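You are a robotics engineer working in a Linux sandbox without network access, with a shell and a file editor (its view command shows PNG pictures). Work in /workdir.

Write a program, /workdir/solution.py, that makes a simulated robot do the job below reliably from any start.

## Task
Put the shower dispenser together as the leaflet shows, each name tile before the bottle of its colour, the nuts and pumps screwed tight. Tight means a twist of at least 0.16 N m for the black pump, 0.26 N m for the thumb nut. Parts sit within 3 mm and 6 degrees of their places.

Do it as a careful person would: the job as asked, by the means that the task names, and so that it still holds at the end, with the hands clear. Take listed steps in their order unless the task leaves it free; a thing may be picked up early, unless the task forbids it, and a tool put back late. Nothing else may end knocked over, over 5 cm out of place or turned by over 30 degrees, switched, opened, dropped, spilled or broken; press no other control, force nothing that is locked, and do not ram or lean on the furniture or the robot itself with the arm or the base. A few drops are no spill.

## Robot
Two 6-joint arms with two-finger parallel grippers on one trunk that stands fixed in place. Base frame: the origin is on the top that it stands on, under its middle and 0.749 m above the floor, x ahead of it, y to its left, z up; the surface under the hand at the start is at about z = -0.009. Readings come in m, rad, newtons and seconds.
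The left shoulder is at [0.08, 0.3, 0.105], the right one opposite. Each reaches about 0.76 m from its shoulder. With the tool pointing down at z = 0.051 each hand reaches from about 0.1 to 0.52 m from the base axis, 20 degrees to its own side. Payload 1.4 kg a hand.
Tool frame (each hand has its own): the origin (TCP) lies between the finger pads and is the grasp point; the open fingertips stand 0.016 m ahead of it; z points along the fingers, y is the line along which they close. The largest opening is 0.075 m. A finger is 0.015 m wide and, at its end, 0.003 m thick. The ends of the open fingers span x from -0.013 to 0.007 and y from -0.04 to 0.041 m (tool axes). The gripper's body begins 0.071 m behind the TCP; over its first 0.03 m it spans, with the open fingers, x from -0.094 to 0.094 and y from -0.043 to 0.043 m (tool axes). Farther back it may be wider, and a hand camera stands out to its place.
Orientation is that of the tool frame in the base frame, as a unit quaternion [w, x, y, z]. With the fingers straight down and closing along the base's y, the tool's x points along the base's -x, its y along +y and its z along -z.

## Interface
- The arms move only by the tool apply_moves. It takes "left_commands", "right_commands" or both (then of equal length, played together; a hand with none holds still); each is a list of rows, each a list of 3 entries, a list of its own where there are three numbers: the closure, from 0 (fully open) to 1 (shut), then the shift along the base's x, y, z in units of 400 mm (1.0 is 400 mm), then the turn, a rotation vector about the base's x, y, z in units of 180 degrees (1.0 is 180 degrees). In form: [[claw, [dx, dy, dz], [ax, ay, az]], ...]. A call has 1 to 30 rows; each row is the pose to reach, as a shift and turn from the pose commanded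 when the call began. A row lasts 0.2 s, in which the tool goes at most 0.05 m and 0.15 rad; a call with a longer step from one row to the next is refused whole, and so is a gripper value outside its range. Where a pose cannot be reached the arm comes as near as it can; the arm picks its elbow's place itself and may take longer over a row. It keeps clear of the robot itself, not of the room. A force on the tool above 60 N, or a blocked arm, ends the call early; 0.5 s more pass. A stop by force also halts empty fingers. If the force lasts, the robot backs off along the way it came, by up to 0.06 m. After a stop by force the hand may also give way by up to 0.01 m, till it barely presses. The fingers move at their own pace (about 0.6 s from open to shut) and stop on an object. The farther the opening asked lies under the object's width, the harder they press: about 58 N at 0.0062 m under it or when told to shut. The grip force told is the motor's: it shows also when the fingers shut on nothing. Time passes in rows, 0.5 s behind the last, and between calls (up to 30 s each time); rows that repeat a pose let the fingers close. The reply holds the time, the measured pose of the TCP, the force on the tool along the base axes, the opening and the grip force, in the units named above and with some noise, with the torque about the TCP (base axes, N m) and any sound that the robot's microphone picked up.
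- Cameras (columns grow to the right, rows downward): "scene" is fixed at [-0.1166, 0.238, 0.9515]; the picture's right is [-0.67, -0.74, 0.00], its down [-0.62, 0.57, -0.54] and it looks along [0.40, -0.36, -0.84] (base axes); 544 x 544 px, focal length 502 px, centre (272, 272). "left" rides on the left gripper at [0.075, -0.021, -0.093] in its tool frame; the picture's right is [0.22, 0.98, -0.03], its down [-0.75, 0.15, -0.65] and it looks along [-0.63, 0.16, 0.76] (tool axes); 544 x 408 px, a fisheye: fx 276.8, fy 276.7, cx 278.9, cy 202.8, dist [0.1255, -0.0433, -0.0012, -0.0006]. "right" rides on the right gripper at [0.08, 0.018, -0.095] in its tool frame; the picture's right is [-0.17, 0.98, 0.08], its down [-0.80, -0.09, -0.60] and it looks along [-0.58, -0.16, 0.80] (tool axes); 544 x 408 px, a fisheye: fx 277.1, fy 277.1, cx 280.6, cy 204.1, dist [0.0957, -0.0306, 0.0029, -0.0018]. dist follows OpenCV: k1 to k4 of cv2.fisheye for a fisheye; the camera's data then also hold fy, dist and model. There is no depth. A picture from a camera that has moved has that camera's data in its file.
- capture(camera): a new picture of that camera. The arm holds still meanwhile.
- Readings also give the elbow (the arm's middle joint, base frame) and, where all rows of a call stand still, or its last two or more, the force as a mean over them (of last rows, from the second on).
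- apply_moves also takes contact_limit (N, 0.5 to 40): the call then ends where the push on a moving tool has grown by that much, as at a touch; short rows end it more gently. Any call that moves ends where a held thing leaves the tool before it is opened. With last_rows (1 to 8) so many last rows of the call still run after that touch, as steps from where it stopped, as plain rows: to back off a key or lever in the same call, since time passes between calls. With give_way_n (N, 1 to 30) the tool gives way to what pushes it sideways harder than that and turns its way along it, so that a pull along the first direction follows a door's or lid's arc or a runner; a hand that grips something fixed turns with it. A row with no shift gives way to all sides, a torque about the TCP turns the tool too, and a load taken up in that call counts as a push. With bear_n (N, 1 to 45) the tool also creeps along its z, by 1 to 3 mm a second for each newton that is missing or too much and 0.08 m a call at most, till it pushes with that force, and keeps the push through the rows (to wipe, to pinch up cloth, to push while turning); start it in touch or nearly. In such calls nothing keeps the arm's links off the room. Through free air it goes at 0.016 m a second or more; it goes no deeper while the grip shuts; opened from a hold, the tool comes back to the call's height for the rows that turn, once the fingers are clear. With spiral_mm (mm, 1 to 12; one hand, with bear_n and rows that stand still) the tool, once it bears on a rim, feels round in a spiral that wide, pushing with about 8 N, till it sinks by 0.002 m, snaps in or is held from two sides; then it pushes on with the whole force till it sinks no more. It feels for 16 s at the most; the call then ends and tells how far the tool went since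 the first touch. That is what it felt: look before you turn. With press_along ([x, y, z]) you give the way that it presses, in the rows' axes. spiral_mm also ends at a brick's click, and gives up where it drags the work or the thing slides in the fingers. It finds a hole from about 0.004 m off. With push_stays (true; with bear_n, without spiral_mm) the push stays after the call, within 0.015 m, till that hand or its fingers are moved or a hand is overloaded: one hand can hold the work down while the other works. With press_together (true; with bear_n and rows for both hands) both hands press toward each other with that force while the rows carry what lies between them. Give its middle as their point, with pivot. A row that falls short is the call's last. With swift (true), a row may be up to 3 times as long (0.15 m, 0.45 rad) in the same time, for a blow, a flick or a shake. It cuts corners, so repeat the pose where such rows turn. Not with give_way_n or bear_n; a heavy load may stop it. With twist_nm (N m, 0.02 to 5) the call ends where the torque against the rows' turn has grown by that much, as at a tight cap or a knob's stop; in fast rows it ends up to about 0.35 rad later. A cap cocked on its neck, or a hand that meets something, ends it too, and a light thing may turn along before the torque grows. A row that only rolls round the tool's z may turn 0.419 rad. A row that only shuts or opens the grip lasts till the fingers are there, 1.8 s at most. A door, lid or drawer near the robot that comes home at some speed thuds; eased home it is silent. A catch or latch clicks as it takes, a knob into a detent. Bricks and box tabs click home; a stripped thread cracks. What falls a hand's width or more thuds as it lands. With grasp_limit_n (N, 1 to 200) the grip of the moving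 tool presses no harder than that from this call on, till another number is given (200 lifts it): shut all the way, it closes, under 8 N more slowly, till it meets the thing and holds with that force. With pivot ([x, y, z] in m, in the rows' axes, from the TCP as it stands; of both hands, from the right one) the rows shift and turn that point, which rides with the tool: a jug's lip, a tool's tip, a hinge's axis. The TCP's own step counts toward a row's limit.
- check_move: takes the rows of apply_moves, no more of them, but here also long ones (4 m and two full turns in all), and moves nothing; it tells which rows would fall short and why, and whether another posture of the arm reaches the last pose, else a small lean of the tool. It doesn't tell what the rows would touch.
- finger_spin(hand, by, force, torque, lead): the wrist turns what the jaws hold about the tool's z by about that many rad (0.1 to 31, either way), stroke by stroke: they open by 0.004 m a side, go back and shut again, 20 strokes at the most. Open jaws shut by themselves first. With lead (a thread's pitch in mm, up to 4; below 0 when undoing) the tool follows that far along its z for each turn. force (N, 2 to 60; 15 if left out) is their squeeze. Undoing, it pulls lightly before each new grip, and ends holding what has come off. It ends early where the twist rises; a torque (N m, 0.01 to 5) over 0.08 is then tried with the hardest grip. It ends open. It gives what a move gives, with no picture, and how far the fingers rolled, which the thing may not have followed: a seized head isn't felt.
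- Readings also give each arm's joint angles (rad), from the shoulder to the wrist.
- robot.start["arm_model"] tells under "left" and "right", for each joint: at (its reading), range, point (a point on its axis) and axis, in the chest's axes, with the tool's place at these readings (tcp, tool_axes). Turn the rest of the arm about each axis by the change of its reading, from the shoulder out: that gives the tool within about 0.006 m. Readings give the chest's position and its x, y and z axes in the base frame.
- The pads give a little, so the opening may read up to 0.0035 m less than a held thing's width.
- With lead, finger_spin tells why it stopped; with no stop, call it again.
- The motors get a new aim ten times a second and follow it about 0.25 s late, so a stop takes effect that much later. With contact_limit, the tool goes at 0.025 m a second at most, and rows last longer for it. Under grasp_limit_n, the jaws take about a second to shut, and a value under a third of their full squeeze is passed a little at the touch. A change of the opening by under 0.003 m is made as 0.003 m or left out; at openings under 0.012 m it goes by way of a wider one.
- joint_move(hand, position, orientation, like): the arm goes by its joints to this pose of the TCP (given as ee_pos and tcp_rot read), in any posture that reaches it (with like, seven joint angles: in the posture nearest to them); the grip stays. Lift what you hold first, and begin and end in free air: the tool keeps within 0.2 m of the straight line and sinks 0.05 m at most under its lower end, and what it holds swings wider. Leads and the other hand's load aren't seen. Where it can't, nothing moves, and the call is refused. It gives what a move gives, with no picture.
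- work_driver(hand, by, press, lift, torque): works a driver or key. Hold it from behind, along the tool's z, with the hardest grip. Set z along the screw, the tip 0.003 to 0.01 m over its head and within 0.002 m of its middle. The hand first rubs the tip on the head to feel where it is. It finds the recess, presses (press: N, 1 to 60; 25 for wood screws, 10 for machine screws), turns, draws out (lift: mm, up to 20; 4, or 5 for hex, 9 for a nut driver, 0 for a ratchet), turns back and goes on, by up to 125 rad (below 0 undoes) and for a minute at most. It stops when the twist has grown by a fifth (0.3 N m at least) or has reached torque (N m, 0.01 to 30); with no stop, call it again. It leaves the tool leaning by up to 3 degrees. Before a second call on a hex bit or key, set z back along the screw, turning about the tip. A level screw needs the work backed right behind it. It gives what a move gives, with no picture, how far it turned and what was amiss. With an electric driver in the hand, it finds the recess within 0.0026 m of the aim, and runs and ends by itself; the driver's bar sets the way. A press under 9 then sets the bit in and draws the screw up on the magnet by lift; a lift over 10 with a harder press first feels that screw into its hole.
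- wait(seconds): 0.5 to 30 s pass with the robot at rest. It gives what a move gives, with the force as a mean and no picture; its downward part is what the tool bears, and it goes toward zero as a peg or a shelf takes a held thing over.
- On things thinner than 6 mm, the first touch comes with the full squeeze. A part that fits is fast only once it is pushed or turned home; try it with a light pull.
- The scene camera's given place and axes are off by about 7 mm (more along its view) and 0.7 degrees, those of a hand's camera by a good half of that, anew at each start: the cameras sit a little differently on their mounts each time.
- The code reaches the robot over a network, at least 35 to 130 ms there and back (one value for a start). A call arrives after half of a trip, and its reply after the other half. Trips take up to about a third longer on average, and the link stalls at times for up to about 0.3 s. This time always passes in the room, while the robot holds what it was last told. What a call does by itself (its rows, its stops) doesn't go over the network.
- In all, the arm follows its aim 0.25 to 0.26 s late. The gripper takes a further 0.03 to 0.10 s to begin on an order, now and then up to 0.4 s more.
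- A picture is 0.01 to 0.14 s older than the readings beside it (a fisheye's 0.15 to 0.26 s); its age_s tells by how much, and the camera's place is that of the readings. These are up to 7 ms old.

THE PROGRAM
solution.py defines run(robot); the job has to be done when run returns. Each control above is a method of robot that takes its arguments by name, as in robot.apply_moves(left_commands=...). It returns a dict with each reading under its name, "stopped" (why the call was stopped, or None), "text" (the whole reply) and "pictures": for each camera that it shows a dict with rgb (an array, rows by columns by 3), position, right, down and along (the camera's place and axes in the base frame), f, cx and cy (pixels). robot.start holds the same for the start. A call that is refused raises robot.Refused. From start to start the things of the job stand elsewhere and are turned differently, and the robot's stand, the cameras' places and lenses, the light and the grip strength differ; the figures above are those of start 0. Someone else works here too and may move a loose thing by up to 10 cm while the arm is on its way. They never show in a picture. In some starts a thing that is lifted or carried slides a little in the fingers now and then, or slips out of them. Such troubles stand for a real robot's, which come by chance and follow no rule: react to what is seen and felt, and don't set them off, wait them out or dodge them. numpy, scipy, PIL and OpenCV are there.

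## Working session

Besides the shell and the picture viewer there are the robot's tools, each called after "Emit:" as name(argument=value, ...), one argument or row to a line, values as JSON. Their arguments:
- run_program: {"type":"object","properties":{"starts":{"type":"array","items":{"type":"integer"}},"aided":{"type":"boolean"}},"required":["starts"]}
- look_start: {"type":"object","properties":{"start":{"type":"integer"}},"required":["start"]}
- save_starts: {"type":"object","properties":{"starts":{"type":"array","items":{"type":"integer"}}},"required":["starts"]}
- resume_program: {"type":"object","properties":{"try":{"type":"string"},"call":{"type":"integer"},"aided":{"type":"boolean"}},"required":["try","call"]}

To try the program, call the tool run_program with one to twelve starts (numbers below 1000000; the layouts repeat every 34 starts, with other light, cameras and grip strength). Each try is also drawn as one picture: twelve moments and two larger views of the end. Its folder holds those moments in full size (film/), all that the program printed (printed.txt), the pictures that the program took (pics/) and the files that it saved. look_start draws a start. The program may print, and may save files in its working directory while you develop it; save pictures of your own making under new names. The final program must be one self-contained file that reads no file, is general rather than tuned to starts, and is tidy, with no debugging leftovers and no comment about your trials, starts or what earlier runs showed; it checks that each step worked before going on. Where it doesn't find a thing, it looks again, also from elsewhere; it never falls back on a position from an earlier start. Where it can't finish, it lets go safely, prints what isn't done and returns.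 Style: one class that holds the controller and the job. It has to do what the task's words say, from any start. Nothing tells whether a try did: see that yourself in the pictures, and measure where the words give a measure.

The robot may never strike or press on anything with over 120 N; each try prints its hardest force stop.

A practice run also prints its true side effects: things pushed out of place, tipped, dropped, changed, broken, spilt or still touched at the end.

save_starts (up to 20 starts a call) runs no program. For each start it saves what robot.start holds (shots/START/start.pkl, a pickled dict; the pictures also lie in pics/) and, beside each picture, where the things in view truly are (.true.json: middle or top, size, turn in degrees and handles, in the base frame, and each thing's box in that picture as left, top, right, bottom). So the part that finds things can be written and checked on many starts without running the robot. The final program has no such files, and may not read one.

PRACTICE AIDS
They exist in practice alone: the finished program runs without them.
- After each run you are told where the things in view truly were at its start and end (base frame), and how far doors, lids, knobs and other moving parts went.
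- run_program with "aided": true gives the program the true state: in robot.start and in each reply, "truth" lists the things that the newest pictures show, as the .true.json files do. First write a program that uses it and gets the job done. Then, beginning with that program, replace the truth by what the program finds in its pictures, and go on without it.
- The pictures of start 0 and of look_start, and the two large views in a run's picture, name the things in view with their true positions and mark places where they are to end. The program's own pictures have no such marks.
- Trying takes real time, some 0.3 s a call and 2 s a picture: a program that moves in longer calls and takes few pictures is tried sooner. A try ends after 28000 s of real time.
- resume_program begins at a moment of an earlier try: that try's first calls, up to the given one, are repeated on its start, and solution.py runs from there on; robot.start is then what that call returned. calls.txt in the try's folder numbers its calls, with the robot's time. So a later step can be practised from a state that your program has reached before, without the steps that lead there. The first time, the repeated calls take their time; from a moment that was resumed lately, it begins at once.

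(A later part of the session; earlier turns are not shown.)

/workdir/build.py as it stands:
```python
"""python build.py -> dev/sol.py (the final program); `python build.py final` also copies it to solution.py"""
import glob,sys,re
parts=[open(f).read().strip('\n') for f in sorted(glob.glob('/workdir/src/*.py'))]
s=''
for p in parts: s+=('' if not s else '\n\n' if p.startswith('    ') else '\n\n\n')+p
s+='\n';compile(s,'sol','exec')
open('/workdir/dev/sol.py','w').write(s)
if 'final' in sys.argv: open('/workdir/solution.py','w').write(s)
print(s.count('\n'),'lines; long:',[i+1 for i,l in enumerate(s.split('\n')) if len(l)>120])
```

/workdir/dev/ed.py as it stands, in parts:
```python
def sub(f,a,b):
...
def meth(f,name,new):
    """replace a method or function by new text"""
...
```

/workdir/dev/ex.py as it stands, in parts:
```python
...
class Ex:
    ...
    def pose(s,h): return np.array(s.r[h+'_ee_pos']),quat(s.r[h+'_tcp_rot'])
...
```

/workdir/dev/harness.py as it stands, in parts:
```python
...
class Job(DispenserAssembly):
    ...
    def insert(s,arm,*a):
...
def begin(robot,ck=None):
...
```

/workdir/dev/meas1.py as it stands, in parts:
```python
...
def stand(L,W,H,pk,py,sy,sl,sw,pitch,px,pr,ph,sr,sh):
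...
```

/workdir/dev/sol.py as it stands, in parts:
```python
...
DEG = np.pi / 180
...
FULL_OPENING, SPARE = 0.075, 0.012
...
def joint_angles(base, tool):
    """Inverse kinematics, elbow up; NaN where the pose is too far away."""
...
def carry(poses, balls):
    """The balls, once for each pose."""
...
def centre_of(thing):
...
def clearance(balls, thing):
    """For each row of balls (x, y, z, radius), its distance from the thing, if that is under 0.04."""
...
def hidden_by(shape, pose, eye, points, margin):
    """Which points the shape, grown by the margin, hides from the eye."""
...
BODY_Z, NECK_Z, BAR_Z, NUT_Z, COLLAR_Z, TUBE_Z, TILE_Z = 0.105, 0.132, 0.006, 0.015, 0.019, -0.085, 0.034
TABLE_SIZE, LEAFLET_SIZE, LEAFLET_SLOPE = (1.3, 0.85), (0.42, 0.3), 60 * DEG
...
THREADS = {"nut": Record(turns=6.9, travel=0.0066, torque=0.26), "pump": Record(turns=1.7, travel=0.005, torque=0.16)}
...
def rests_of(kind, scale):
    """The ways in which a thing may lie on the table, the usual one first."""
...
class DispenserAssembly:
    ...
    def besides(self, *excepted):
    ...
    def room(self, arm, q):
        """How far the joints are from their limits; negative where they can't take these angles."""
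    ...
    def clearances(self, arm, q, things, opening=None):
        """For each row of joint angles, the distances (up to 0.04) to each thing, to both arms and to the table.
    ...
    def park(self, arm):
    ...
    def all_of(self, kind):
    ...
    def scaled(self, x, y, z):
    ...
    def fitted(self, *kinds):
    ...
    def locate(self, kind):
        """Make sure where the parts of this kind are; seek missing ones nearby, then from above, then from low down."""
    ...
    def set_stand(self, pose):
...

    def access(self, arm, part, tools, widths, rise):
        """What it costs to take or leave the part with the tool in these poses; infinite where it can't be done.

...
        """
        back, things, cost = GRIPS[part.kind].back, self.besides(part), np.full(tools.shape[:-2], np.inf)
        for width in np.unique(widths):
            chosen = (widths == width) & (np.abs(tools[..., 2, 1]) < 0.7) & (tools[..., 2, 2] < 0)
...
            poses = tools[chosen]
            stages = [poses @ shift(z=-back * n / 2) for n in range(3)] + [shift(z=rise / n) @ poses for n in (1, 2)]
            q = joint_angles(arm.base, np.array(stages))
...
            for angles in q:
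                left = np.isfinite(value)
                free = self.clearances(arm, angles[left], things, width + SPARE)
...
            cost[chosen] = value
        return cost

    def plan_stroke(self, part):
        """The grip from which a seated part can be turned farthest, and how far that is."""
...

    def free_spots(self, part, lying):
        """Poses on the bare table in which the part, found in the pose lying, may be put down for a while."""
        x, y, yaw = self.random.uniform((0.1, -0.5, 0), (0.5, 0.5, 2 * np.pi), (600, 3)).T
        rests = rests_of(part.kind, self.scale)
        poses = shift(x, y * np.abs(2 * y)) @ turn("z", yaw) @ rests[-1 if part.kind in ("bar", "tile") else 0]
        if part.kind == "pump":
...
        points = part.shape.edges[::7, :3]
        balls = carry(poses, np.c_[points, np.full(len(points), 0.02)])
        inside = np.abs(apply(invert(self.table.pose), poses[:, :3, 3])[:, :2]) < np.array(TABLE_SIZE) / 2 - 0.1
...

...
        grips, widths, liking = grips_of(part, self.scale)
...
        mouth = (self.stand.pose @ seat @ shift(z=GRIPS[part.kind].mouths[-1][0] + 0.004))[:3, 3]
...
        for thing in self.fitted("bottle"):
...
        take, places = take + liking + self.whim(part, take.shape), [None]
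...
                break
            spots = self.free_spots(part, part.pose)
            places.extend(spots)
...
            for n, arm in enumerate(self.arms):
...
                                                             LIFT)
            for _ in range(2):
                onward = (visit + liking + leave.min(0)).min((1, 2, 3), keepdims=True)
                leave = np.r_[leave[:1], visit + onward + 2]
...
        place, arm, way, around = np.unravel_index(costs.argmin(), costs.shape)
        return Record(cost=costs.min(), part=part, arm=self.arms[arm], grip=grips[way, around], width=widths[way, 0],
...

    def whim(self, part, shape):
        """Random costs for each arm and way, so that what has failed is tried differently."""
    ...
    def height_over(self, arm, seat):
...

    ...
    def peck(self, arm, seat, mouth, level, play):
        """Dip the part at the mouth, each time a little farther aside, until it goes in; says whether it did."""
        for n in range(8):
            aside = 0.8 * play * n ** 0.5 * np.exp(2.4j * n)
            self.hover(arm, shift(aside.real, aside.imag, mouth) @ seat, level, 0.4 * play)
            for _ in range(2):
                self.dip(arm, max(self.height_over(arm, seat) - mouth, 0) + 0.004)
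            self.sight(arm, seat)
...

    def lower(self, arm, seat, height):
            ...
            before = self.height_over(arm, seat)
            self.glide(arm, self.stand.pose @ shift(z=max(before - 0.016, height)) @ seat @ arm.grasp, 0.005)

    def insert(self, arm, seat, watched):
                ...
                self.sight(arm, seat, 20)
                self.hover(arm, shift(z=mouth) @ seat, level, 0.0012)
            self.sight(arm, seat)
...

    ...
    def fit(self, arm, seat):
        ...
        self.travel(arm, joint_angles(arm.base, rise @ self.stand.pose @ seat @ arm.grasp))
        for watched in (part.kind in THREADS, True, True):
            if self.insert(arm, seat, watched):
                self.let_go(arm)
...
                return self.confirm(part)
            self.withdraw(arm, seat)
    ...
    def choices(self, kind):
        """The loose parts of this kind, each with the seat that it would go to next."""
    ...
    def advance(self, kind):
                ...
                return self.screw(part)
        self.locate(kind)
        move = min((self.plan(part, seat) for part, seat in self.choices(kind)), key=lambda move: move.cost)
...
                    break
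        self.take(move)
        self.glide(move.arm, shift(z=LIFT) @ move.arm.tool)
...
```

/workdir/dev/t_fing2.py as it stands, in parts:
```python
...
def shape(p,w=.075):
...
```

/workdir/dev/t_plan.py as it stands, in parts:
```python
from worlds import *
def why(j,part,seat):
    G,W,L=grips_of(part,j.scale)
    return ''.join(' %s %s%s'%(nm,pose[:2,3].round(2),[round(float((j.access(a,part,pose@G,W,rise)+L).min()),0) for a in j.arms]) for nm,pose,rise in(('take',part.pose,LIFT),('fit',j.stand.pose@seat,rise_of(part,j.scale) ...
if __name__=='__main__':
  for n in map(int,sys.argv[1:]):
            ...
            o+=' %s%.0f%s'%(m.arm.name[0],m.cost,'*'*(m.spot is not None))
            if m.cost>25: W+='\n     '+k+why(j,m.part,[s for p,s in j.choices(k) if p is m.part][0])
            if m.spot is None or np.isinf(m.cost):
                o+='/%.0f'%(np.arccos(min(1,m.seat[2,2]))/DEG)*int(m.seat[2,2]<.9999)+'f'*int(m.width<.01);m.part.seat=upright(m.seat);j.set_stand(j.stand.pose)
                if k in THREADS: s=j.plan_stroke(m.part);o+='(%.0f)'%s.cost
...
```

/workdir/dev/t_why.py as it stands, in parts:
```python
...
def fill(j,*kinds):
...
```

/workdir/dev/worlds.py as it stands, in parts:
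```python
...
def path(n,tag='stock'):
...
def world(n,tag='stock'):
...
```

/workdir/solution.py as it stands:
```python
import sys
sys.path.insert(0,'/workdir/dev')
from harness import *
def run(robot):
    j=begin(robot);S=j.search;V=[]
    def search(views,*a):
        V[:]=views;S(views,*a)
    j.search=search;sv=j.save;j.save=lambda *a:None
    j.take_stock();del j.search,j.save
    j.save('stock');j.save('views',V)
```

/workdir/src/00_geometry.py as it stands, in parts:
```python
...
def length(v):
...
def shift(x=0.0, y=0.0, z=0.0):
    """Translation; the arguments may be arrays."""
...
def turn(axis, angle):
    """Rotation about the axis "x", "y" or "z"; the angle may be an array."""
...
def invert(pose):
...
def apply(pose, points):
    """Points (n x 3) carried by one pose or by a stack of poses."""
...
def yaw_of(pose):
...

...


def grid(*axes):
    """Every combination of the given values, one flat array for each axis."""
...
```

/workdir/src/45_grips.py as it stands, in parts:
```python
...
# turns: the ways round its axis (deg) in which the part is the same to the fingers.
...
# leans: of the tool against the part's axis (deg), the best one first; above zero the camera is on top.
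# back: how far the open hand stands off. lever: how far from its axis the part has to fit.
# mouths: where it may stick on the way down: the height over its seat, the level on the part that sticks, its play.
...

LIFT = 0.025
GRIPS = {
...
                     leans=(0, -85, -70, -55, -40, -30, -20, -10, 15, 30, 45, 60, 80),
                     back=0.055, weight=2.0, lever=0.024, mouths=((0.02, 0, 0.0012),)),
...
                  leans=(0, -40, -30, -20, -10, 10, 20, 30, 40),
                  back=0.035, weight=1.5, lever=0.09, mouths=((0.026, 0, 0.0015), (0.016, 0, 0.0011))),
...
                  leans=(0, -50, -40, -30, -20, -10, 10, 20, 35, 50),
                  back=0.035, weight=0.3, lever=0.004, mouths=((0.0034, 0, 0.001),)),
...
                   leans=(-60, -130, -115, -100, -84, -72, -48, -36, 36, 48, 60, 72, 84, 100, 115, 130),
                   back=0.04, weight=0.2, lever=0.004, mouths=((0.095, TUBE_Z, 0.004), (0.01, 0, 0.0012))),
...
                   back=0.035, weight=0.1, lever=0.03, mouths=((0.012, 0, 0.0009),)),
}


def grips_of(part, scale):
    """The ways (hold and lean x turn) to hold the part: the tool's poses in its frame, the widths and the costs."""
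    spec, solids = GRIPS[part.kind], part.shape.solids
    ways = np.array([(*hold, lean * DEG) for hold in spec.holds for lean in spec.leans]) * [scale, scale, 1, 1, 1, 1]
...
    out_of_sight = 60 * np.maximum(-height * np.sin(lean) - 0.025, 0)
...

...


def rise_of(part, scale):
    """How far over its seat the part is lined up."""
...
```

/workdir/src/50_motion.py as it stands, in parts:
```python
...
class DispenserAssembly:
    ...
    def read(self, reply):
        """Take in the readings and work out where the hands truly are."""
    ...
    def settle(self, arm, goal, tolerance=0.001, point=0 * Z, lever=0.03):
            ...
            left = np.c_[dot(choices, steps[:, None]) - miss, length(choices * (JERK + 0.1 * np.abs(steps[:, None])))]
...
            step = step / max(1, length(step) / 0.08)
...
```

```bash
cd /workdir/dev && python - <<'E'
from ed import *
# grips: per-hold turn, tilts
sub('45_grips','''# holds: the height of the point held, the part's width there, how far out on the fingers it lies, and its cost.
''','''# holds: the height of the point held, the part's width there, how far out on the fingers it lies, the turn
#   (deg) of the fingers round the part, and the hold's cost.
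''')
sub('45_grips','''# mouths: where it may stick on the way down: the height over its seat, the level on the part that sticks, its play.
''','''# mouths: where it may stick on the way down: the height over its seat, the level on the part that sticks, its play.
# tilts: by how much (deg) its top may lean to the stand's front as it goes in.
''')
s=open('/workdir/src/45_grips.py').read()
a,b=s.index('GRIPS = {'),s.index('def grips_of')
s=s[:a]+'''GRIPS = {
    "bottle": Record(turns=range(0, 360, 90), tilts=(0,),
                     holds=((0.09, 0.0475, 0, 0, 0), (0.07, 0.0475, 0, 0, 0), (0.05, 0.0475, 0, 0, 0.5)),
                     leans=(0, -85, -70, -55, -40, -30, -20, -10, 15, 30, 45, 60, 80),
                     back=0.055, weight=2.0, lever=0.024, mouths=((0.02, 0, 0.0012),)),
    "bar": Record(turns=(0, 180), tilts=(0, 2, 4), holds=((0.006, 0.038, 0.008, 0, 0), (0.006, 0.038, 0.0115, 0, 2)),
                  leans=(0, -40, -30, -20, -10, 10, 20, 30, 40),
                  back=0.035, weight=1.5, lever=0.09, mouths=((0.026, 0, 0.0015), (0.016, 0, 0.0011))),
    "nut": Record(turns=range(0, 360, 15), tilts=(0,),
                  holds=((0.0105, 0.026, 0.008, 0, 0), (0.0125, 0.026, 0.008, 0, 0.5)),
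                  leans=(0, -50, -40, -30, -20, -10, 10, 20, 35, 50),
                  back=0.035, weight=0.3, lever=0.004, mouths=((0.0034, 0, 0.001),)),
    "pump": Record(turns=range(0, 360, 12), tilts=(0,),
                   holds=((0.011, 0.031, 0.007, 0, 0), (0.014, 0.031, 0.01, 0, 0.7), (0.04, 0.02, 0.009, 0, 8),
                          (-0.03, 0.0044, 0.008, 0, 4), (-0.055, 0.0044, 0.008, 0, 5), (-0.078, 0.0044, 0.008, 0, 7)),
                   leans=(-60, -130, -115, -100, -84, -72, -48, -36, 36, 48, 60, 72, 84, 100, 115, 130),
                   back=0.04, weight=0.2, lever=0.004, mouths=((0.095, TUBE_Z, 0.004), (0.01, 0, 0.0012))),
    "tile": Record(turns=(0, 180), tilts=(0, 3, 6),
                   holds=((0.026, 0.046, 0.007, 90, 0), (0.03, 0.046, 0.009, 90, 0.5), (0.027, 0.046, 0.0138, 90, 2),
                          (0.028, 0.006, 0.006, 0, 3)),
                   leans=(-35, -85, -75, -60, -45, -25, -15, 0, 15, 25, 35, 45, 55, 70, 85),
                   back=0.035, weight=0.1, lever=0.03, mouths=((0.012, 0, 0.0009),)),
}


'''+s[b:]
open('/workdir/src/45_grips.py','w').write(s)
sub('45_grips','''* [scale, scale, 1, 1, 1]
    height, width, out, cost, lean = ways.T[..., None]
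    poses = shift(z=height) @ turn("z", np.array(spec.turns) * DEG) @ turn("y", np.pi + lean) @ shift(0.002, 0, -out)''',
'''* [scale, scale, 1, 1, 1, 1]
    height, width, out, around, cost, lean = ways.T[..., None]
    poses = shift(z=height) @ turn("z", (around + spec.turns) * DEG) @ turn("y", np.pi + lean) @ shift(0.002, 0, -out)''')
meth('65_planning','access','''
    def access(self, arm, part, tools, widths, rise):
        """What it costs to take or leave the part with the tool in these poses; infinite where it can't be done.

        The last of the margins to joint limits and to other things may be used up, at a high cost.
        """
        back, things, cost = GRIPS[part.kind].back, self.besides(part), np.full(tools.shape[:-2], np.inf)
        for width in np.unique(widths):
            chosen = (widths == width) & (np.abs(tools[..., 2, 1]) < 0.7) & (tools[..., 2, 2] < 0)
            chosen[chosen] = self.room(arm, joint_angles(arm.base, tools[chosen])) > 0.01
            poses = tools[chosen]
            stages = [poses @ shift(z=-back * n / 2) for n in range(3)] + [shift(z=rise / n) @ poses for n in (1, 2)]
            q = joint_angles(arm.base, np.array(stages))
            value = squeeze(self.room(arm, q).min(0), 0.01, -0.02, 10) + 8 * poses[:, 2, 1] ** 2
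            for angles in q:
                left = np.isfinite(value)
                free = self.clearances(arm, angles[left], things, width + SPARE)
                value[left] += np.where(free[:, -1] > 0.0005, squeeze(free[:, :-1].min(1), 0.0006, -0.015, 40), np.inf)
            cost[chosen] = value
        return cost
''')
sub('45_grips','''def rise_of(''','''def squeeze(free, snug, least, price):
    """The cost of having so little room: 5 where it is snug, then up to the price more, and infinite under the least."""
    cost = 5 * snug / np.maximum(free, snug) + price * np.maximum(snug - free, 0) / (snug - least)
    return np.where(free > least, cost, np.inf)


def rise_of(''')
meth('65_planning','free_spots','''
    def free_spots(self, part, lying):
        """Poses on the bare table in which the part, found in the pose lying, may be put down for a while."""
        x, y, yaw = self.random.uniform((0.1, -0.5, 0), (0.5, 0.5, 2 * np.pi), (600, 3)).T
        rests = rests_of(part.kind, self.scale)
        poses = shift(x, y * np.abs(2 * y)) @ turn("z", yaw) @ rests[-1 if part.kind in ("bar", "tile") else 0]
        if part.kind == "pump":
            poses = poses @ turn("z", self.random.choice([-np.arctan2(lying[2, 1], lying[2, 0]), 1.6, -1.6], len(x)))
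        points = part.shape.edges[::7, :3]
        balls = carry(poses, np.c_[points, np.full(len(points), 0.02)])
        inside = np.abs(apply(invert(self.table.pose), poses[:, :3, 3])[:, :2]) < np.array(TABLE_SIZE) / 2 - 0.1
        return poses[np.all([clearance(balls, thing) > 0 for thing in self.besides(part)], 0) & inside.all(1)][:80]
''')
meth('65_planning','plan','''
    def plan(self, part, seat, aside=False):
        """The best next move for a part: to its seat, or (always, if it is to go aside) to a spot on the way there."""
        grips, widths, liking = grips_of(part, self.scale)
        tilts = np.array(GRIPS[part.kind].tilts)
        seated = np.concatenate(seat @ turn("x", tilts[:, None, None] * DEG) @ grips, 1)
        take, fit = (np.array([self.access(arm, part, tools, widths[:, :1], rise) for arm in self.arms]) for tools, rise
                     in ((part.pose @ grips, LIFT), (self.stand.pose @ seated, rise_of(part, self.scale))))
        mouth = (self.stand.pose @ seat @ shift(z=GRIPS[part.kind].mouths[-1][0] + 0.004))[:3, 3]
        eyes = (self.stand.pose @ seated @ self.arms[0].camera)[..., :3, 3].reshape(-1, 3)
        for thing in self.fitted("bottle"):
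            fit += hidden_by(thing.shape, thing.pose, mouth, eyes, 0).reshape(fit.shape[1:])
        fit += tilts.repeat(grips.shape[1])
        take, places = take + liking + self.whim(part, take.shape), [None]
        leave = np.broadcast_to(fit.min(-1, keepdims=True), take.shape)[None]
        useful = np.any([cost.min(0) < cost.min() + 3 for cost in (take, leave[0] + liking)], 0)
        visit, costs = leave[:0], take + leave + 99 * aside
        for good_enough in (6, 12, 20):
            if costs.min() < good_enough or costs.min() < take.min() + fit.min() + good_enough - 4:
                break
            spots = self.free_spots(part, part.pose)
            places.extend(spots)
            visit = np.r_[visit, np.full((len(spots), *take.shape), np.inf)]
            for n, arm in enumerate(self.arms):
                visit[-len(spots):, n, useful] = self.access(arm, part, spots[:, None] @ grips[useful], widths[useful],
                                                             LIFT)
            for _ in range(2):
                onward = (visit + liking + leave.min(0)).min((1, 2, 3), keepdims=True)
                leave = np.r_[leave[:1], visit + onward + 2]
            costs = np.r_[costs[:1], take + leave[1:]]
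        place, arm, way, around = np.unravel_index(costs.argmin(), costs.shape)
        return Record(cost=costs.min(), part=part, arm=self.arms[arm], grip=grips[way, around], width=widths[way, 0],
                      spot=places[place], seat=seated[way, fit[arm, way].argmin()] @ invert(grips[way, around]))
''')
sub('50_motion','''            step, start = steps[length(left).argmin()], arm.q''','''            beyond = self.room(arm, arm.q + steps) < min(self.room(arm, arm.q), -0.005) - 1e-4
            step, start = steps[(length(left) + beyond).argmin()], arm.q''')
# vertical insertion of tilted seats
sub('70_handling','''        return (invert(self.stand.pose @ seat) @ arm.part.pose)[2, 3]''','''        return (invert(self.stand.pose) @ arm.part.pose - seat)[2, 3]''')
sub('70_handling','seat @ shift(aside.real, aside.imag, mouth)','shift(aside.real, aside.imag, mouth) @ seat')
sub('70_handling','self.stand.pose @ seat @ shift(z=max(before - 0.016, height)) @ arm.grasp','self.stand.pose @ shift(z=max(before - 0.016, height)) @ seat @ arm.grasp')
sub('70_handling','seat @ shift(z=mouth), level, 0.0012','shift(z=mouth) @ seat, level, 0.0012')
sub('70_handling','''                part.seat = seat
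''','''                part.seat = upright(seat)
''')
sub('00_geometry','''def grid(*axes):''','''def upright(pose):
    return shift(*pose[:3, 3]) @ turn("z", yaw_of(pose))


def grid(*axes):''')
sub('80_job','''        self.locate(kind)
        for arm in self.arms:
            self.park(arm)
        move = min((self.plan(part, seat) for part, seat in self.choices(kind)), key=lambda move: move.cost)
        self.take(move)''','''        self.locate(kind)
        move = min((self.plan(part, seat) for part, seat in self.choices(kind)), key=lambda move: move.cost)
        if move.cost > 12 and kind == "nut":
            self.locate("pump")
            for pump, seat in self.choices("pump"):
                if clearance(np.r_[centre_of(move.part), 0.03][None, None], pump)[0] < 0:
                    move = self.plan(pump, seat, True)
                    break
        self.take(move)''')
sub('/workdir/dev/t_plan.py',"if np.isinf(m.cost): W+=","if m.cost>25: W+=")
sub('/workdir/dev/t_plan.py',"m.part.seat=m.seat;","o+='/%.0f'%(np.arccos(min(1,m.seat[2,2]))/DEG)*(m.seat[2,2]<.9999)+'f'*(m.width<.01);m.part.seat=upright(m.seat);")
E
cd .. && python build.py && cd dev && python - <<'E'
s=open('t_plan.py').read()
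a,b=s.index('def why'),s.index('if __name__')
s=s[:a]+'''def why(j,part,seat):
    G,W,L=grips_of(part,j.scale)
    return ''.join(' %s %s%s'%(nm,pose[:2,3].round(2),[round(float((j.access(a,part,pose@G,W,rise)+L).min()),0) for a in j.arms]) for nm,pose,rise in(('take',part.pose,LIFT),('fit',j.stand.pose@seat,rise_of(part,j.scale))))
'''+s[b:]
open('t_plan.py','w').write(s.replace("*(m.seat[2,2]<.9999)+'f'*(m.width<.01)","*int(m.seat[2,2]<.9999)+'f'*int(m.width<.01)"))
E
(timeout 560 python t_plan.py $(seq 0 16) > /tmp/a.txt 2>&1 & timeout 560 python t_plan.py $(seq 17 33) > /tmp/b.txt 2>&1; wait; cat /tmp/a.txt /tmp/b.txt)
```

```text
1784 lines; long: [965]
 0 |bot r1 r2 l2 |bar r6 |nut r2(5) r8(6) |pum r2(5) r3(6) r6* r2(5) |til l2 r11/3f r12/6f 13s 
 1 |bot l1 l1 r3 |bar l5 |nut r2(6) r40* l2(5) |pum r7* l4(5) r12* l2(5) r14* l2(8) |til l2 l2 l6* l2 37s 
     nut take [ 0.15 -0.33][inf, 36.0] fit [0.3  0.14][1.0, 1.0]
 2 |bot l1 r2 l3 |bar l5 |nut r2(6) r3(6) |pum r2(6) r2(6) r4(6) |til l3 l6* r2 l6* r2 13s 
 3 |bot r1 l1 l3 |bar r6 |nut l2(6) r3(6) |pum r4(6) r3(7) r14* r3(6) |til l2 l4 l6* l2 13s 
 4 |bot l1 l2 l8* l2 |bar l6 |nut l2(6) l2(6) |pum r2(5) l2(5) l81(10) |til l2 l2 l13/6f 13s 
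     pump take [0.48 0.3 ][1.0, inf] fit [0.36 0.28][1.0, 46.0]
 5 |bot l1 l2 l4 |bar r5 |nut l3(6) r3(5) |pum r3(6) l3(6) r13* r4(7) |til l2 l3 l2 10s 
 6 |bot l1 l1 l1 |bar l5 |nut l2(5) l2(6) |pum r4(6) r7* l3(6) l16* l3(8) |til l4 l4 l5 14s 
 7 |bot l1 l2 l6 |bar l5 |nut l2(6) l3(6) |pum l2(9) r2(6) r13* l3(7) |til l2 l5 l13/6f 12s 
 8 |bot r2 r2 r6 |bar r6 |nut r2(6) r3(6) |pum r2(6) r6* l3(6) linf(21) |til r2 r2 l11* r7/3 18s 
     pump take [ 0.2  -0.48][inf, 1.0] fit [ 0.37 -0.29][1.0, 1.0]
 9 |bot r1 r2 l4 |bar r5 |nut r2(6) l5(6) |pum r3(6) r10* r4(6) |til r2 l3 l6* l2 10s 
10 |bot l2 l3 l2 |bar l10/2 |nut r2(6) l3(6) |pum l3(6) l12* r2(6) l15* l4(9) |til l2 l2 l13/6f 15s 
11 |bot r1 r2 l2 |bar r5 |nut r2(6) r3(6) |pum r2(5) r3(6) r6* l3(5) |til r2 r3 r13/6f 12s 
12 |bot l1 l2 |bar r5 |nut r2(5) r4(6) |pum r2(5) r2(12) r14* r2(6) |til l4 l9* l2 l9 14s 
13 |bot r1 l2 r2 |bar r6 |nut r2(6) r8* r2(6) |pum r7* l3(6) r8* r4(8) r15* l3(6) |til l2 r2 l6* r2 37s 
14 |bot r1 r1 l2 |bar r5 |nut r2(6) r3(6) |pum r6* l2(6) r2(6) r10* r4(5) |til r3 r3 r13/6f 12s 
15 |bot r1 l2 l4 |bar r6 |nut r2(7) r3(6) |pum r3(5) r3(6) r7* r3(6) |til l2 l5* r2 l6* l2 14s 
16 |bot l1 l1 l2 |bar l31 |nut l2(5) l3(6) |pum l2(7) r8* l2(6) r16* l2(16) |til l3 l3 l3 13s 
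     bar take [0.17 0.26][25.0, inf] fit [0.33 0.2 ][3.0, inf]
17 |bot l1 r2 r2 |bar l6 |nut r2(6) r3(6) |pum r3(6) r3(7) r17* l4(6) |til l2 r3 r13/6f 12s 
18 |bot r1 r4 r4 |bar r7 |nut r3(6) r5(6) |pum r3(6) r4(11) r4(6) |til l2 l3 r3 7s 
19 |bot l1 l2 l3 |bar l11/2 |nut l2(6) l2(6) |pum r3(10) l3(8) l12* l2(11) |til l2 l11/3f l13/6f 15s 
20 |bot l1 l2 l2 |bar l6 |nut l2(6) r2(6) |pum r3(5) l4(6) l8* l3(9) |til l5 l6* l2 l11/3 19s 
21 |bot l1 l1 l2 |bar l5 |nut r2(6) l3(6) |pum l2(6) r7* r2(6) l7* r2(5) |til l3 l4 l5 15s 
22 |bot r1 l2 r3 |bar r6 |nut r3(6) r4(6) |pum r2(6) r8* r4(6) r18* r4(16) |til l3 r3 r3 11s 
23 |bot r1 l1 r4 |bar r5 |nut r2(6) r3(6) |pum r2(6) r2(6) r7* r3(6) |til l3 r3 l6* l2 11s 
24 |bot r1 r3 r3 |bar r9/2 |nut r2(6) r3(6) |pum r3(6) r7* r3(6) r8* r3(6) |til r2 r3 r7/3 12s 
25 |bot l1 l1 l3 |bar r6 |nut l2(6) r3(6) |pum l2(6) r2(5) r18* l2(15) |til l2 l2 l6* r2 12s 
26 |bot r1 r1 l5* r2 |bar r5 |nut r2(6) r2(6) |pum r3(6) r9* l2(6) r16* r3(8) |til r3 r13/6f r13/6f 17s 
27 |bot l1 l2 l3 |bar l5 |nut l2(6) r2(6) |pum l2(7) r3(6) r4(5) |til l3 l5 l8* l2 9s 
28 |bot r1 r1 r2 |bar r5 |nut r2(6) r3(6) |pum r2(5) r4(10) r181* l3(6) |til l3 l3 l6* r2 11s 
     pump take [ 0.55 -0.46][inf, 175.0] fit [ 0.34 -0.23][1.0, 1.0]
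29 |bot l1 l2 l2 |bar r7 |nut r2(6) l2(6) |pum r11* r1(6) r14* r3(10) r9* r3(5) |til l2 l6* l2 l8* l2 21s 
30 |bot l1 l1 l2 |bar r5 |nut l2(6) r3(6) |pum r5* r2(6) r9* r1(6) r2(12) |til l6 l6 l6 19s 
31 |bot r2 l4 r6* r2 |bar r6 |nut r2(6) r15(6) |pum r3(5) r4(6) r8* r3(6) |til r2 l6* r2 r12/3f 16s 
32 |bot l1 r1 l3 |bar r5 |nut r2(5) r4(6) |pum l6* l2(6) r7* r2(9) r16* r2(6) |til l2 l6* l2 l6* l2 21s 
33 |bot l1 l1 l73* r1 |bar l5 |nut r2(6) l2(6) |pum r2(6) r6* r2(6) r7* r2(6) |til l2 l2 l6* l2 18s 
     bottle take [0.17 0.33][68.0, 84.0] fit [ 0.34 -0.04][1.0, 1.0]
```

```bash
cd /workdir/dev && cat > t_why2.py <<'E'
from t_why import *
for n in(4,8,16):
    j,T=world(n);fill(j,'bottle','bar','nut');P=j.all_of('pump');G,W,L=grips_of(P[0],j.scale);print(n,'leans',GRIPS['pump'].leans,'s',j.scale)
    for mid in(0,1):
        if mid: P[0].seat=j.scaled(*SEATS['pump'][0]);j.set_stand(j.stand.pose)
        for s in SEATS['pump'][mid:]:
            pose=j.stand.pose@j.scaled(*s);f=np.array([j.access(a,P[1],pose@G,W,rise_of(P[1],j.scale)) for a in j.arms]).min(-1)+L.min(-1)
            print(' mid',mid,pose[:2,3].round(2),' | '.join(' '.join('%2.0f'%min(x,99) if np.isfinite(x) else ' .' for x in r[:16]) for r in f))
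    for roll in(0,.8,1.6,2.1):
        sp=j.free_spots(P[1],P[1].pose);sp=sp@turn('z',np.arctan2(sp[:,2,1],sp[:,2,0])+roll)
        f=np.array([j.access(a,P[1],sp[:,None,None]@G[:32],W[:32],LIFT) for a in j.arms])+L[:32]
        print(' spots roll',roll,' '.join('%2.0f'%min(x,99) if np.isfinite(x) else ' .' for x in f.min((0,1,3))))
E
python t_why2.py
```

```text
4 leans (-60, -130, -115, -100, -84, -72, -48, -36, 36, 48, 60, 72, 84, 100, 115, 130) s 0.9981519385163299
 mid 0 [0.35 0.21]  1  .  .  .  1  1  1  1  2  1 15 44  .  .  .  . |  1  .  .  .  1  1  .  .  .  .  .  .  .  .  .  .
 mid 0 [0.36 0.28]  1  .  .  .  1  1  1  1  6 23 54 86 99  .  .  . |  .  .  .  .  1  1  .  .  .  .  .  .  .  .  .  .
 mid 0 [0.35 0.14]  1  .  .  .  1  1  1  1  2  2  5 21 37  .  .  . |  1  .  .  .  1  1  1  .  .  .  .  9  .  .  .  .
 mid 1 [0.36 0.28]  1  .  .  .  1  1  1  1 18 23 58 86 99  .  .  . |  .  .  .  .  1 13  .  .  .  .  .  .  .  .  .  .
 mid 1 [0.35 0.14]  1  .  .  .  1  1  1  1  2  2  5 21 37  .  .  . |  1  .  .  .  1  1  1  .  .  .  .  9  .  .  .  .
 spots roll 0  0  2  1  1  1  1  .  .  .  1  0  0  1  1  1  2  1  3  2  2  1  1  .  .  .  2  1  1  1  2  2  3
 spots roll 0.8  .  2  1  .  .  .  .  .  .  .  .  0  1  1  1  2  .  3  2  .  .  .  .  .  .  .  .  1  1  2  2  3
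 spots roll 1.6  .  2  1  1  1  .  .  .  .  .  0  1  1  1  1  2  .  3  2  2  1  .  .  .  .  1  1  1  1  2  2  3
 spots roll 2.1  1  2  1  1  1  1  .  .  .  1  0  0  1  1  1  2  2  3  2  2  1  1  .  .  .  2  1  1  1  2  2  3
8 leans (-60, -130, -115, -100, -84, -72, -48, -36, 36, 48, 60, 72, 84, 100, 115, 130) s 1.0098251806255611
 mid 0 [ 0.37 -0.21]  1  .  .  .  1  1  .  .  .  .  .  .  .  .  .  . |  1  .  .  .  1  1  1  1  3  1 15 44 77  .  .  .
 mid 0 [ 0.36 -0.14]  1  .  .  .  1  1  1  .  . 52  .  7  .  .  .  . |  1  .  .  .  1  1  1  1  2  2  5 22  .  .  .  .
 mid 0 [ 0.37 -0.29]  .  .  .  .  1  1  .  .  .  .  .  .  .  .  .  . |  1  .  .  .  1  1  1  1  7 28 53 87 99  .  .  .
 mid 1 [ 0.36 -0.14]  1  .  .  .  1  1  1  .  . 52  .  7  .  .  .  . |  1  .  .  .  1  1  1  1  2  2  5 22  .  .  .  .
 mid 1 [ 0.37 -0.29]  .  .  .  .  2 25  .  .  .  .  .  .  .  .  .  . |  1  .  .  .  2  1  1  1 25 42 58 87 99  .  .  .
 spots roll 0  0  2  1  1  1  1  .  .  .  1  0  0  1  1  1  2  1  3  2  2  1  1  .  .  .  2  1  1  1  2  2  3
 spots roll 0.8  .  2  1  .  .  .  .  .  .  .  .  0  1  1  1  2  .  3  2  .  .  .  .  .  .  .  .  1  1  2  2  3
 spots roll 1.6  .  2  1  1  1  .  .  .  .  .  0  1  1  1  1  2  .  3  2  2  1  .  .  .  .  1  1  1  1  2  2  3
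 spots roll 2.1  1  2  1  1  1  1  .  .  .  1  0  0  1  1  1  2  2  3  2  2  1  1  .  .  .  2  1  1  1  2  2  3
16 leans (-60, -130, -115, -100, -84, -72, -48, -36, 36, 48, 60, 72, 84, 100, 115, 130) s 0.93965808762175
 mid 0 [0.33 0.2 ]  1  .  .  .  1  1  1  1  1  1  1  4  .  .  .  . |  1  .  .  .  1  1  1  .  .  .  .  .  .  .  .  .
 mid 0 [0.31 0.26]  1  .  .  .  6  1  1  1  1  1  2 17  .  .  .  . |  1  .  .  .  1  1  .  .  .  .  .  .  .  .  .  .
 mid 0 [0.35 0.13]  1  .  .  .  1  1  1  1  1  1  1  4 21  .  .  . |  1  .  .  .  1  1  1  .  .  . 38 49  .  .  .  .
 mid 1 [0.31 0.26]  1  .  .  .  6  1  1  1  1  1  2 17  .  .  .  . |  1  .  .  .  1  1  .  .  .  .  .  .  .  .  .  .
 mid 1 [0.35 0.13]  1  .  .  .  1  1  1  1  1  1  1  4 21  .  .  . |  1  .  .  .  1  1  1  .  .  . 38 50  .  .  .  .
 spots roll 0  1  2  1  1  1  1  .  .  .  .  0  0  1  1  1  2  1  3  2  2  1  1  .  .  .  2  1  1  1  2  2  3
 spots roll 0.8  .  2  1  .  .  .  .  .  .  .  .  0  1  1  1  2  .  3  2  .  .  .  .  .  .  .  .  1  1  2  2  3
 spots roll 1.6  .  2  1  1  .  .  .  .  .  .  0  1  1  1  1  2  .  3  2  2  1  .  .  .  .  1  1  1  1  2  2  3
 spots roll 2.1  .  2  1  1  1  1  .  .  .  .  0  0  1  1  1  2  2  3  2  2  1  1  .  .  .  2  1  1  1  2  2  3
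```

```bash
cd /workdir/dev && python - <<'E'
from ed import *
sub('45_grips','''                   holds=((0.011, 0.031, 0.007, 0, 0), (0.014, 0.031, 0.01, 0, 0.7), (0.04, 0.02, 0.009, 0, 8),
                          (-0.03, 0.0044, 0.008, 0, 4), (-0.055, 0.0044, 0.008, 0, 5), (-0.078, 0.0044, 0.008, 0, 7)),
                   leans=(-60, -130, -115, -100, -84, -72, -48, -36, 36, 48, 60, 72, 84, 100, 115, 130),''',
'''                   holds=((0.011, 0.031, 0.007, 0, 0), (0.005, 0.031, 0.009, 0, 1), (0.014, 0.031, 0.01, 0, 0.7),
                          (-0.03, 0.0044, 0.008, 0, 4), (-0.055, 0.0044, 0.008, 0, 5), (-0.078, 0.0044, 0.008, 0, 7),
                          (0.04, 0.02, 0.009, 0, 8)),
                   leans=(-60, -130, -115, -100, -88, -80, -70, -48, -36, 36, 48, 60, 72, 84, 100, 115, 130),''')
sub('65_planning','1.6, -1.6]','1.8, -1.8]')
sub('45_grips','''    """The cost of having so little room: 5 where it is snug, then up to the price more, and infinite under the least."""''','''    """The cost of so little room: 5 where it is snug, then up to the price more, and infinite under the least."""''')
s=open('t_why2.py').read().replace('r[:16]','r[:34]').replace(':32]',':34]').replace('for mid in(0,1)','for mid in(1,)');open('t_why2.py','w').write(s)
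E
cd .. && python build.py && cd dev && python t_why2.py
```

```text
1785 lines; long: []
4 leans (-60, -130, -115, -100, -88, -80, -70, -48, -36, 36, 48, 60, 72, 84, 100, 115, 130) s 0.9981519385163299
 mid 1 [0.36 0.28]  1  .  .  .  2  1  1  1  1 18 23 58 86 99  .  .  .  2  .  .  .  4  3  2  2  2 29 29 40 89  .  .  .  . |  .  .  .  .  1  1 14  .  .  .  .  .  .  .  .  .  .  .  .  .  .  3  3 15  .  .  .  .  .  .  .  .  .  .
 mid 1 [0.35 0.14]  1  .  .  .  1  1  1  1  1  2  2  5 21 37  .  .  .  2  .  .  .  3  2  2  2  2  3  4 13 28 39  .  .  . |  1  .  .  .  1  1  1  1  .  .  .  .  9  .  .  .  .  2  .  .  .  3  2  2  2  .  .  .  . 28  .  .  .  .
 spots roll 0  0  2  1  1  1  1  1  .  .  .  1  0  0  1  1  1  2  1  3  2  2  2  2  2  .  .  .  2  1  1  2  2  2  3
 spots roll 0.8  .  2  1  .  .  .  .  .  .  .  .  .  0  1  1  1  2  .  3  2  2  .  .  .  .  .  .  .  1  1  2  2  2  3
 spots roll 1.6  .  2  1  1  1  .  .  .  .  .  .  0  1  1  1  1  2  .  3  2  2  2  2  2  .  .  .  2  1  2  2  2  2  3
 spots roll 2.1  1  2  1  1  1  1  1  .  .  .  1  0  0  1  1  1  2  2  3  2  2  2  2  2  .  .  .  2  1  1  2  2  2  3
8 leans (-60, -130, -115, -100, -88, -80, -70, -48, -36, 36, 48, 60, 72, 84, 100, 115, 130) s 1.0098251806255611
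 mid 1 [ 0.36 -0.14]  1  .  .  .  1  1  1  1  .  . 52  .  7  .  .  .  .  2  .  .  .  3  2  2  2  .  . 48  . 14  .  .  .  . |  1  .  .  .  1  1  1  1  1  2  2  5 22  .  .  .  .  2  .  .  .  3  2  2  2  2  3  4 12 28  .  .  .  .
 mid 1 [ 0.37 -0.29]  .  .  .  .  2  2 57  .  .  .  .  .  .  .  .  .  .  .  .  .  .  3  4 52  .  .  .  .  .  .  .  .  .  . |  1  .  .  .  2  1  1  1  1 25 42 58 87 99  .  .  .  2  .  .  .  4  3  2  2  2 32 43 77 90 99  .  .  .
 spots roll 0  0  2  1  1  1  1  1  .  .  .  1  0  0  1  1  1  2  1  3  2  2  2  2  2  .  .  .  1  1  1  2  2  2  3
 spots roll 0.8  .  2  1  .  .  .  .  .  .  .  .  .  0  1  1  1  2  .  3  2  2  .  .  .  .  .  .  .  1  1  2  2  2  3
 spots roll 1.6  .  2  1  1  1  .  .  .  .  .  .  0  1  1  1  1  2  .  3  2  2  2  2  2  .  .  .  2  1  2  2  2  2  3
 spots roll 2.1  1  2  1  1  1  1  1  .  .  .  1  0  0  1  1  1  2  2  3  2  2  2  2  2  .  .  .  1  1  1  2  2  2  3
16 leans (-60, -130, -115, -100, -88, -80, -70, -48, -36, 36, 48, 60, 72, 84, 100, 115, 130) s 0.93965808762175
 mid 1 [0.31 0.26]  1  .  .  .  .  2  1  1  1  1  1  2 17  .  .  .  .  2  .  .  .  .  3  2  2  2  3  3  8 17  .  .  .  . |  1  .  .  .  1  1  1  .  .  .  .  .  .  .  .  .  .  2  .  .  .  3  3  2  .  .  .  .  .  .  .  .  .  .
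 mid 1 [0.35 0.13]  1  .  .  .  2  1  1  1  1  1  1  1  4 21  .  .  .  2  .  .  .  3  3  2  2  2  3  2  7 17 29  .  .  . |  1  .  .  .  1  1  1  1  .  .  . 38 50  .  .  .  .  2  .  .  .  3  3  2  2  3  .  . 44 55  .  .  .  .
 spots roll 0  1  2  1  1  1  1  1  .  .  .  .  0  0  1  1  1  2  2  3  2  2  2  2  2  .  .  .  2  1  1  2  2  2  3
 spots roll 0.8  .  2  1  .  .  .  .  .  .  .  .  .  0  1  1  1  2  .  3  2  2  .  .  .  .  .  .  .  1  1  2  2  2  3
 spots roll 1.6  .  2  1  1  1  .  .  .  .  .  .  0  1  1  1  1  2  .  3  2  2  2  2  2  .  .  .  2  1  2  2  2  2  3
 spots roll 2.1  .  2  1  1  1  1  1  .  .  .  .  0  0  1  1  1  2  2  3  2  2  2  2  2  .  .  .  2  1  1  2  2  2  3
```

```bash
cd /workdir/dev && python - <<'E'
from ed import *
sub('70_handling','for watched in (part.kind in THREADS, True, True):','for watched in (part.kind in THREADS or arm.width < 0.01, True, True):')
E
cd .. && python build.py && cd dev && (timeout 560 python t_plan.py 4 8 16 1 > /tmp/a.txt 2>&1 & timeout 560 python t_plan.py 22 25 14 20 > /tmp/b.txt 2>&1; wait; cat /tmp/a.txt /tmp/b.txt); cd ..; cat > solution.py <<'E'
import sys
sys.path.insert(0,'/workdir/dev')
from harness import *
def run(robot):
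    j=begin(robot);j.quick=True;j.run()
E
rm -f STOP
```

```text
1785 lines; long: []
 4 |bot l1 l2 l8* l2 |bar l6 |nut l2(6) l2(6) |pum r1(5) l2(5) l41(12) |til l2 l2 l13/6f 21s 
     pump take [0.48 0.3 ][1.0, inf] fit [0.36 0.28][1.0, 5.0]
 8 |bot r2 r2 r6 |bar r6 |nut r2(6) r3(6) |pum r2(6) r3(6) r126(8) |til r2 r3 l16* r12/6f 21s 
     pump take [ 0.2  -0.48][inf, 1.0] fit [ 0.37 -0.29][1.0, 1.0]
16 |bot l1 l1 l2 |bar l31 |nut l2(5) l3(6) |pum l2(7) r8* l2(6) r16* l3(17) |til l3 l3 l3 22s 
     bar take [0.17 0.26][25.0, inf] fit [0.33 0.2 ][3.0, inf]
 1 |bot l1 l1 r3 |bar l5 |nut r2(6) r40* l2(5) |pum r7* r3(5) r14* l2(5) r14* l2(10) |til l2 l2 l5 43s 
     nut take [ 0.15 -0.33][inf, 36.0] fit [0.3  0.14][1.0, 1.0]
22 |bot r1 l2 r3 |bar r6 |nut r3(6) r4(6) |pum r2(6) r7* l3(6) r30* r3(7) |til l3 r3 r3 19s 
     pump take [ 0.47 -0.23][188.0, 25.0] fit [ 0.36 -0.14][1.0, 1.0]
25 |bot l1 l1 l3 |bar r6 |nut l2(6) r3(6) |pum l2(7) r2(5) r18* l2(14) |til l2 l2 l6* l2 16s 
14 |bot r1 r1 l2 |bar r5 |nut r2(6) r3(6) |pum r6* r1(5) r2(6) r10* l3(5) |til r3 r3 r13/6f 17s 
20 |bot l1 l2 l2 |bar l6 |nut l2(6) r2(6) |pum r3(5) l5(6) r9* l5(9) |til l5 l6* l2 l12/3 25s 
```

```bash
cd /workdir/dev && python - <<'E'
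from ed import *
sub('65_planning','''        useful = np.any([cost.min(0) < cost.min() + 3 for cost in (take, leave[0] + liking)], 0)
''','')
sub('65_planning','''            spots = self.free_spots(part, part.pose)
''','''            useful = np.any([cost < cost.min() + good_enough / 2 for cost in (take, leave[0] + liking)], (0, 1))
            spots = self.free_spots(part, part.pose)
''')
E
cd .. && python build.py && cd dev && (timeout 560 python t_plan.py 4 16 > /tmp/a.txt 2>&1 & timeout 560 python t_plan.py 8 22 > /tmp/b.txt 2>&1; wait; cat /tmp/a.txt /tmp/b.txt)
```

```text
1785 lines; long: []
 4 |bot l1 l2 l8* l2 |bar l6 |nut l2(6) l2(6) |pum r1(5) l2(5) l15* r4(12) |til l2 l2 l13/6f 20s 
16 |bot l1 l1 l2 |bar l31 |nut l2(5) l3(6) |pum l2(7) r8* l2(6) r16* l3(17) |til l3 l3 l3 21s 
     bar take [0.17 0.26][25.0, inf] fit [0.33 0.2 ][3.0, inf]
 8 |bot r2 r2 r6 |bar r6 |nut r2(6) r3(6) |pum r2(6) r3(6) r15* l3(6) |til r2 r2 l10* r7/3 20s 
22 |bot r1 l2 r3 |bar r6 |nut r3(6) r4(6) |pum r2(6) r7* l3(6) r30* r3(7) |til l3 r3 r3 18s 
     pump take [ 0.47 -0.23][188.0, 25.0] fit [ 0.36 -0.14][1.0, 1.0]
```

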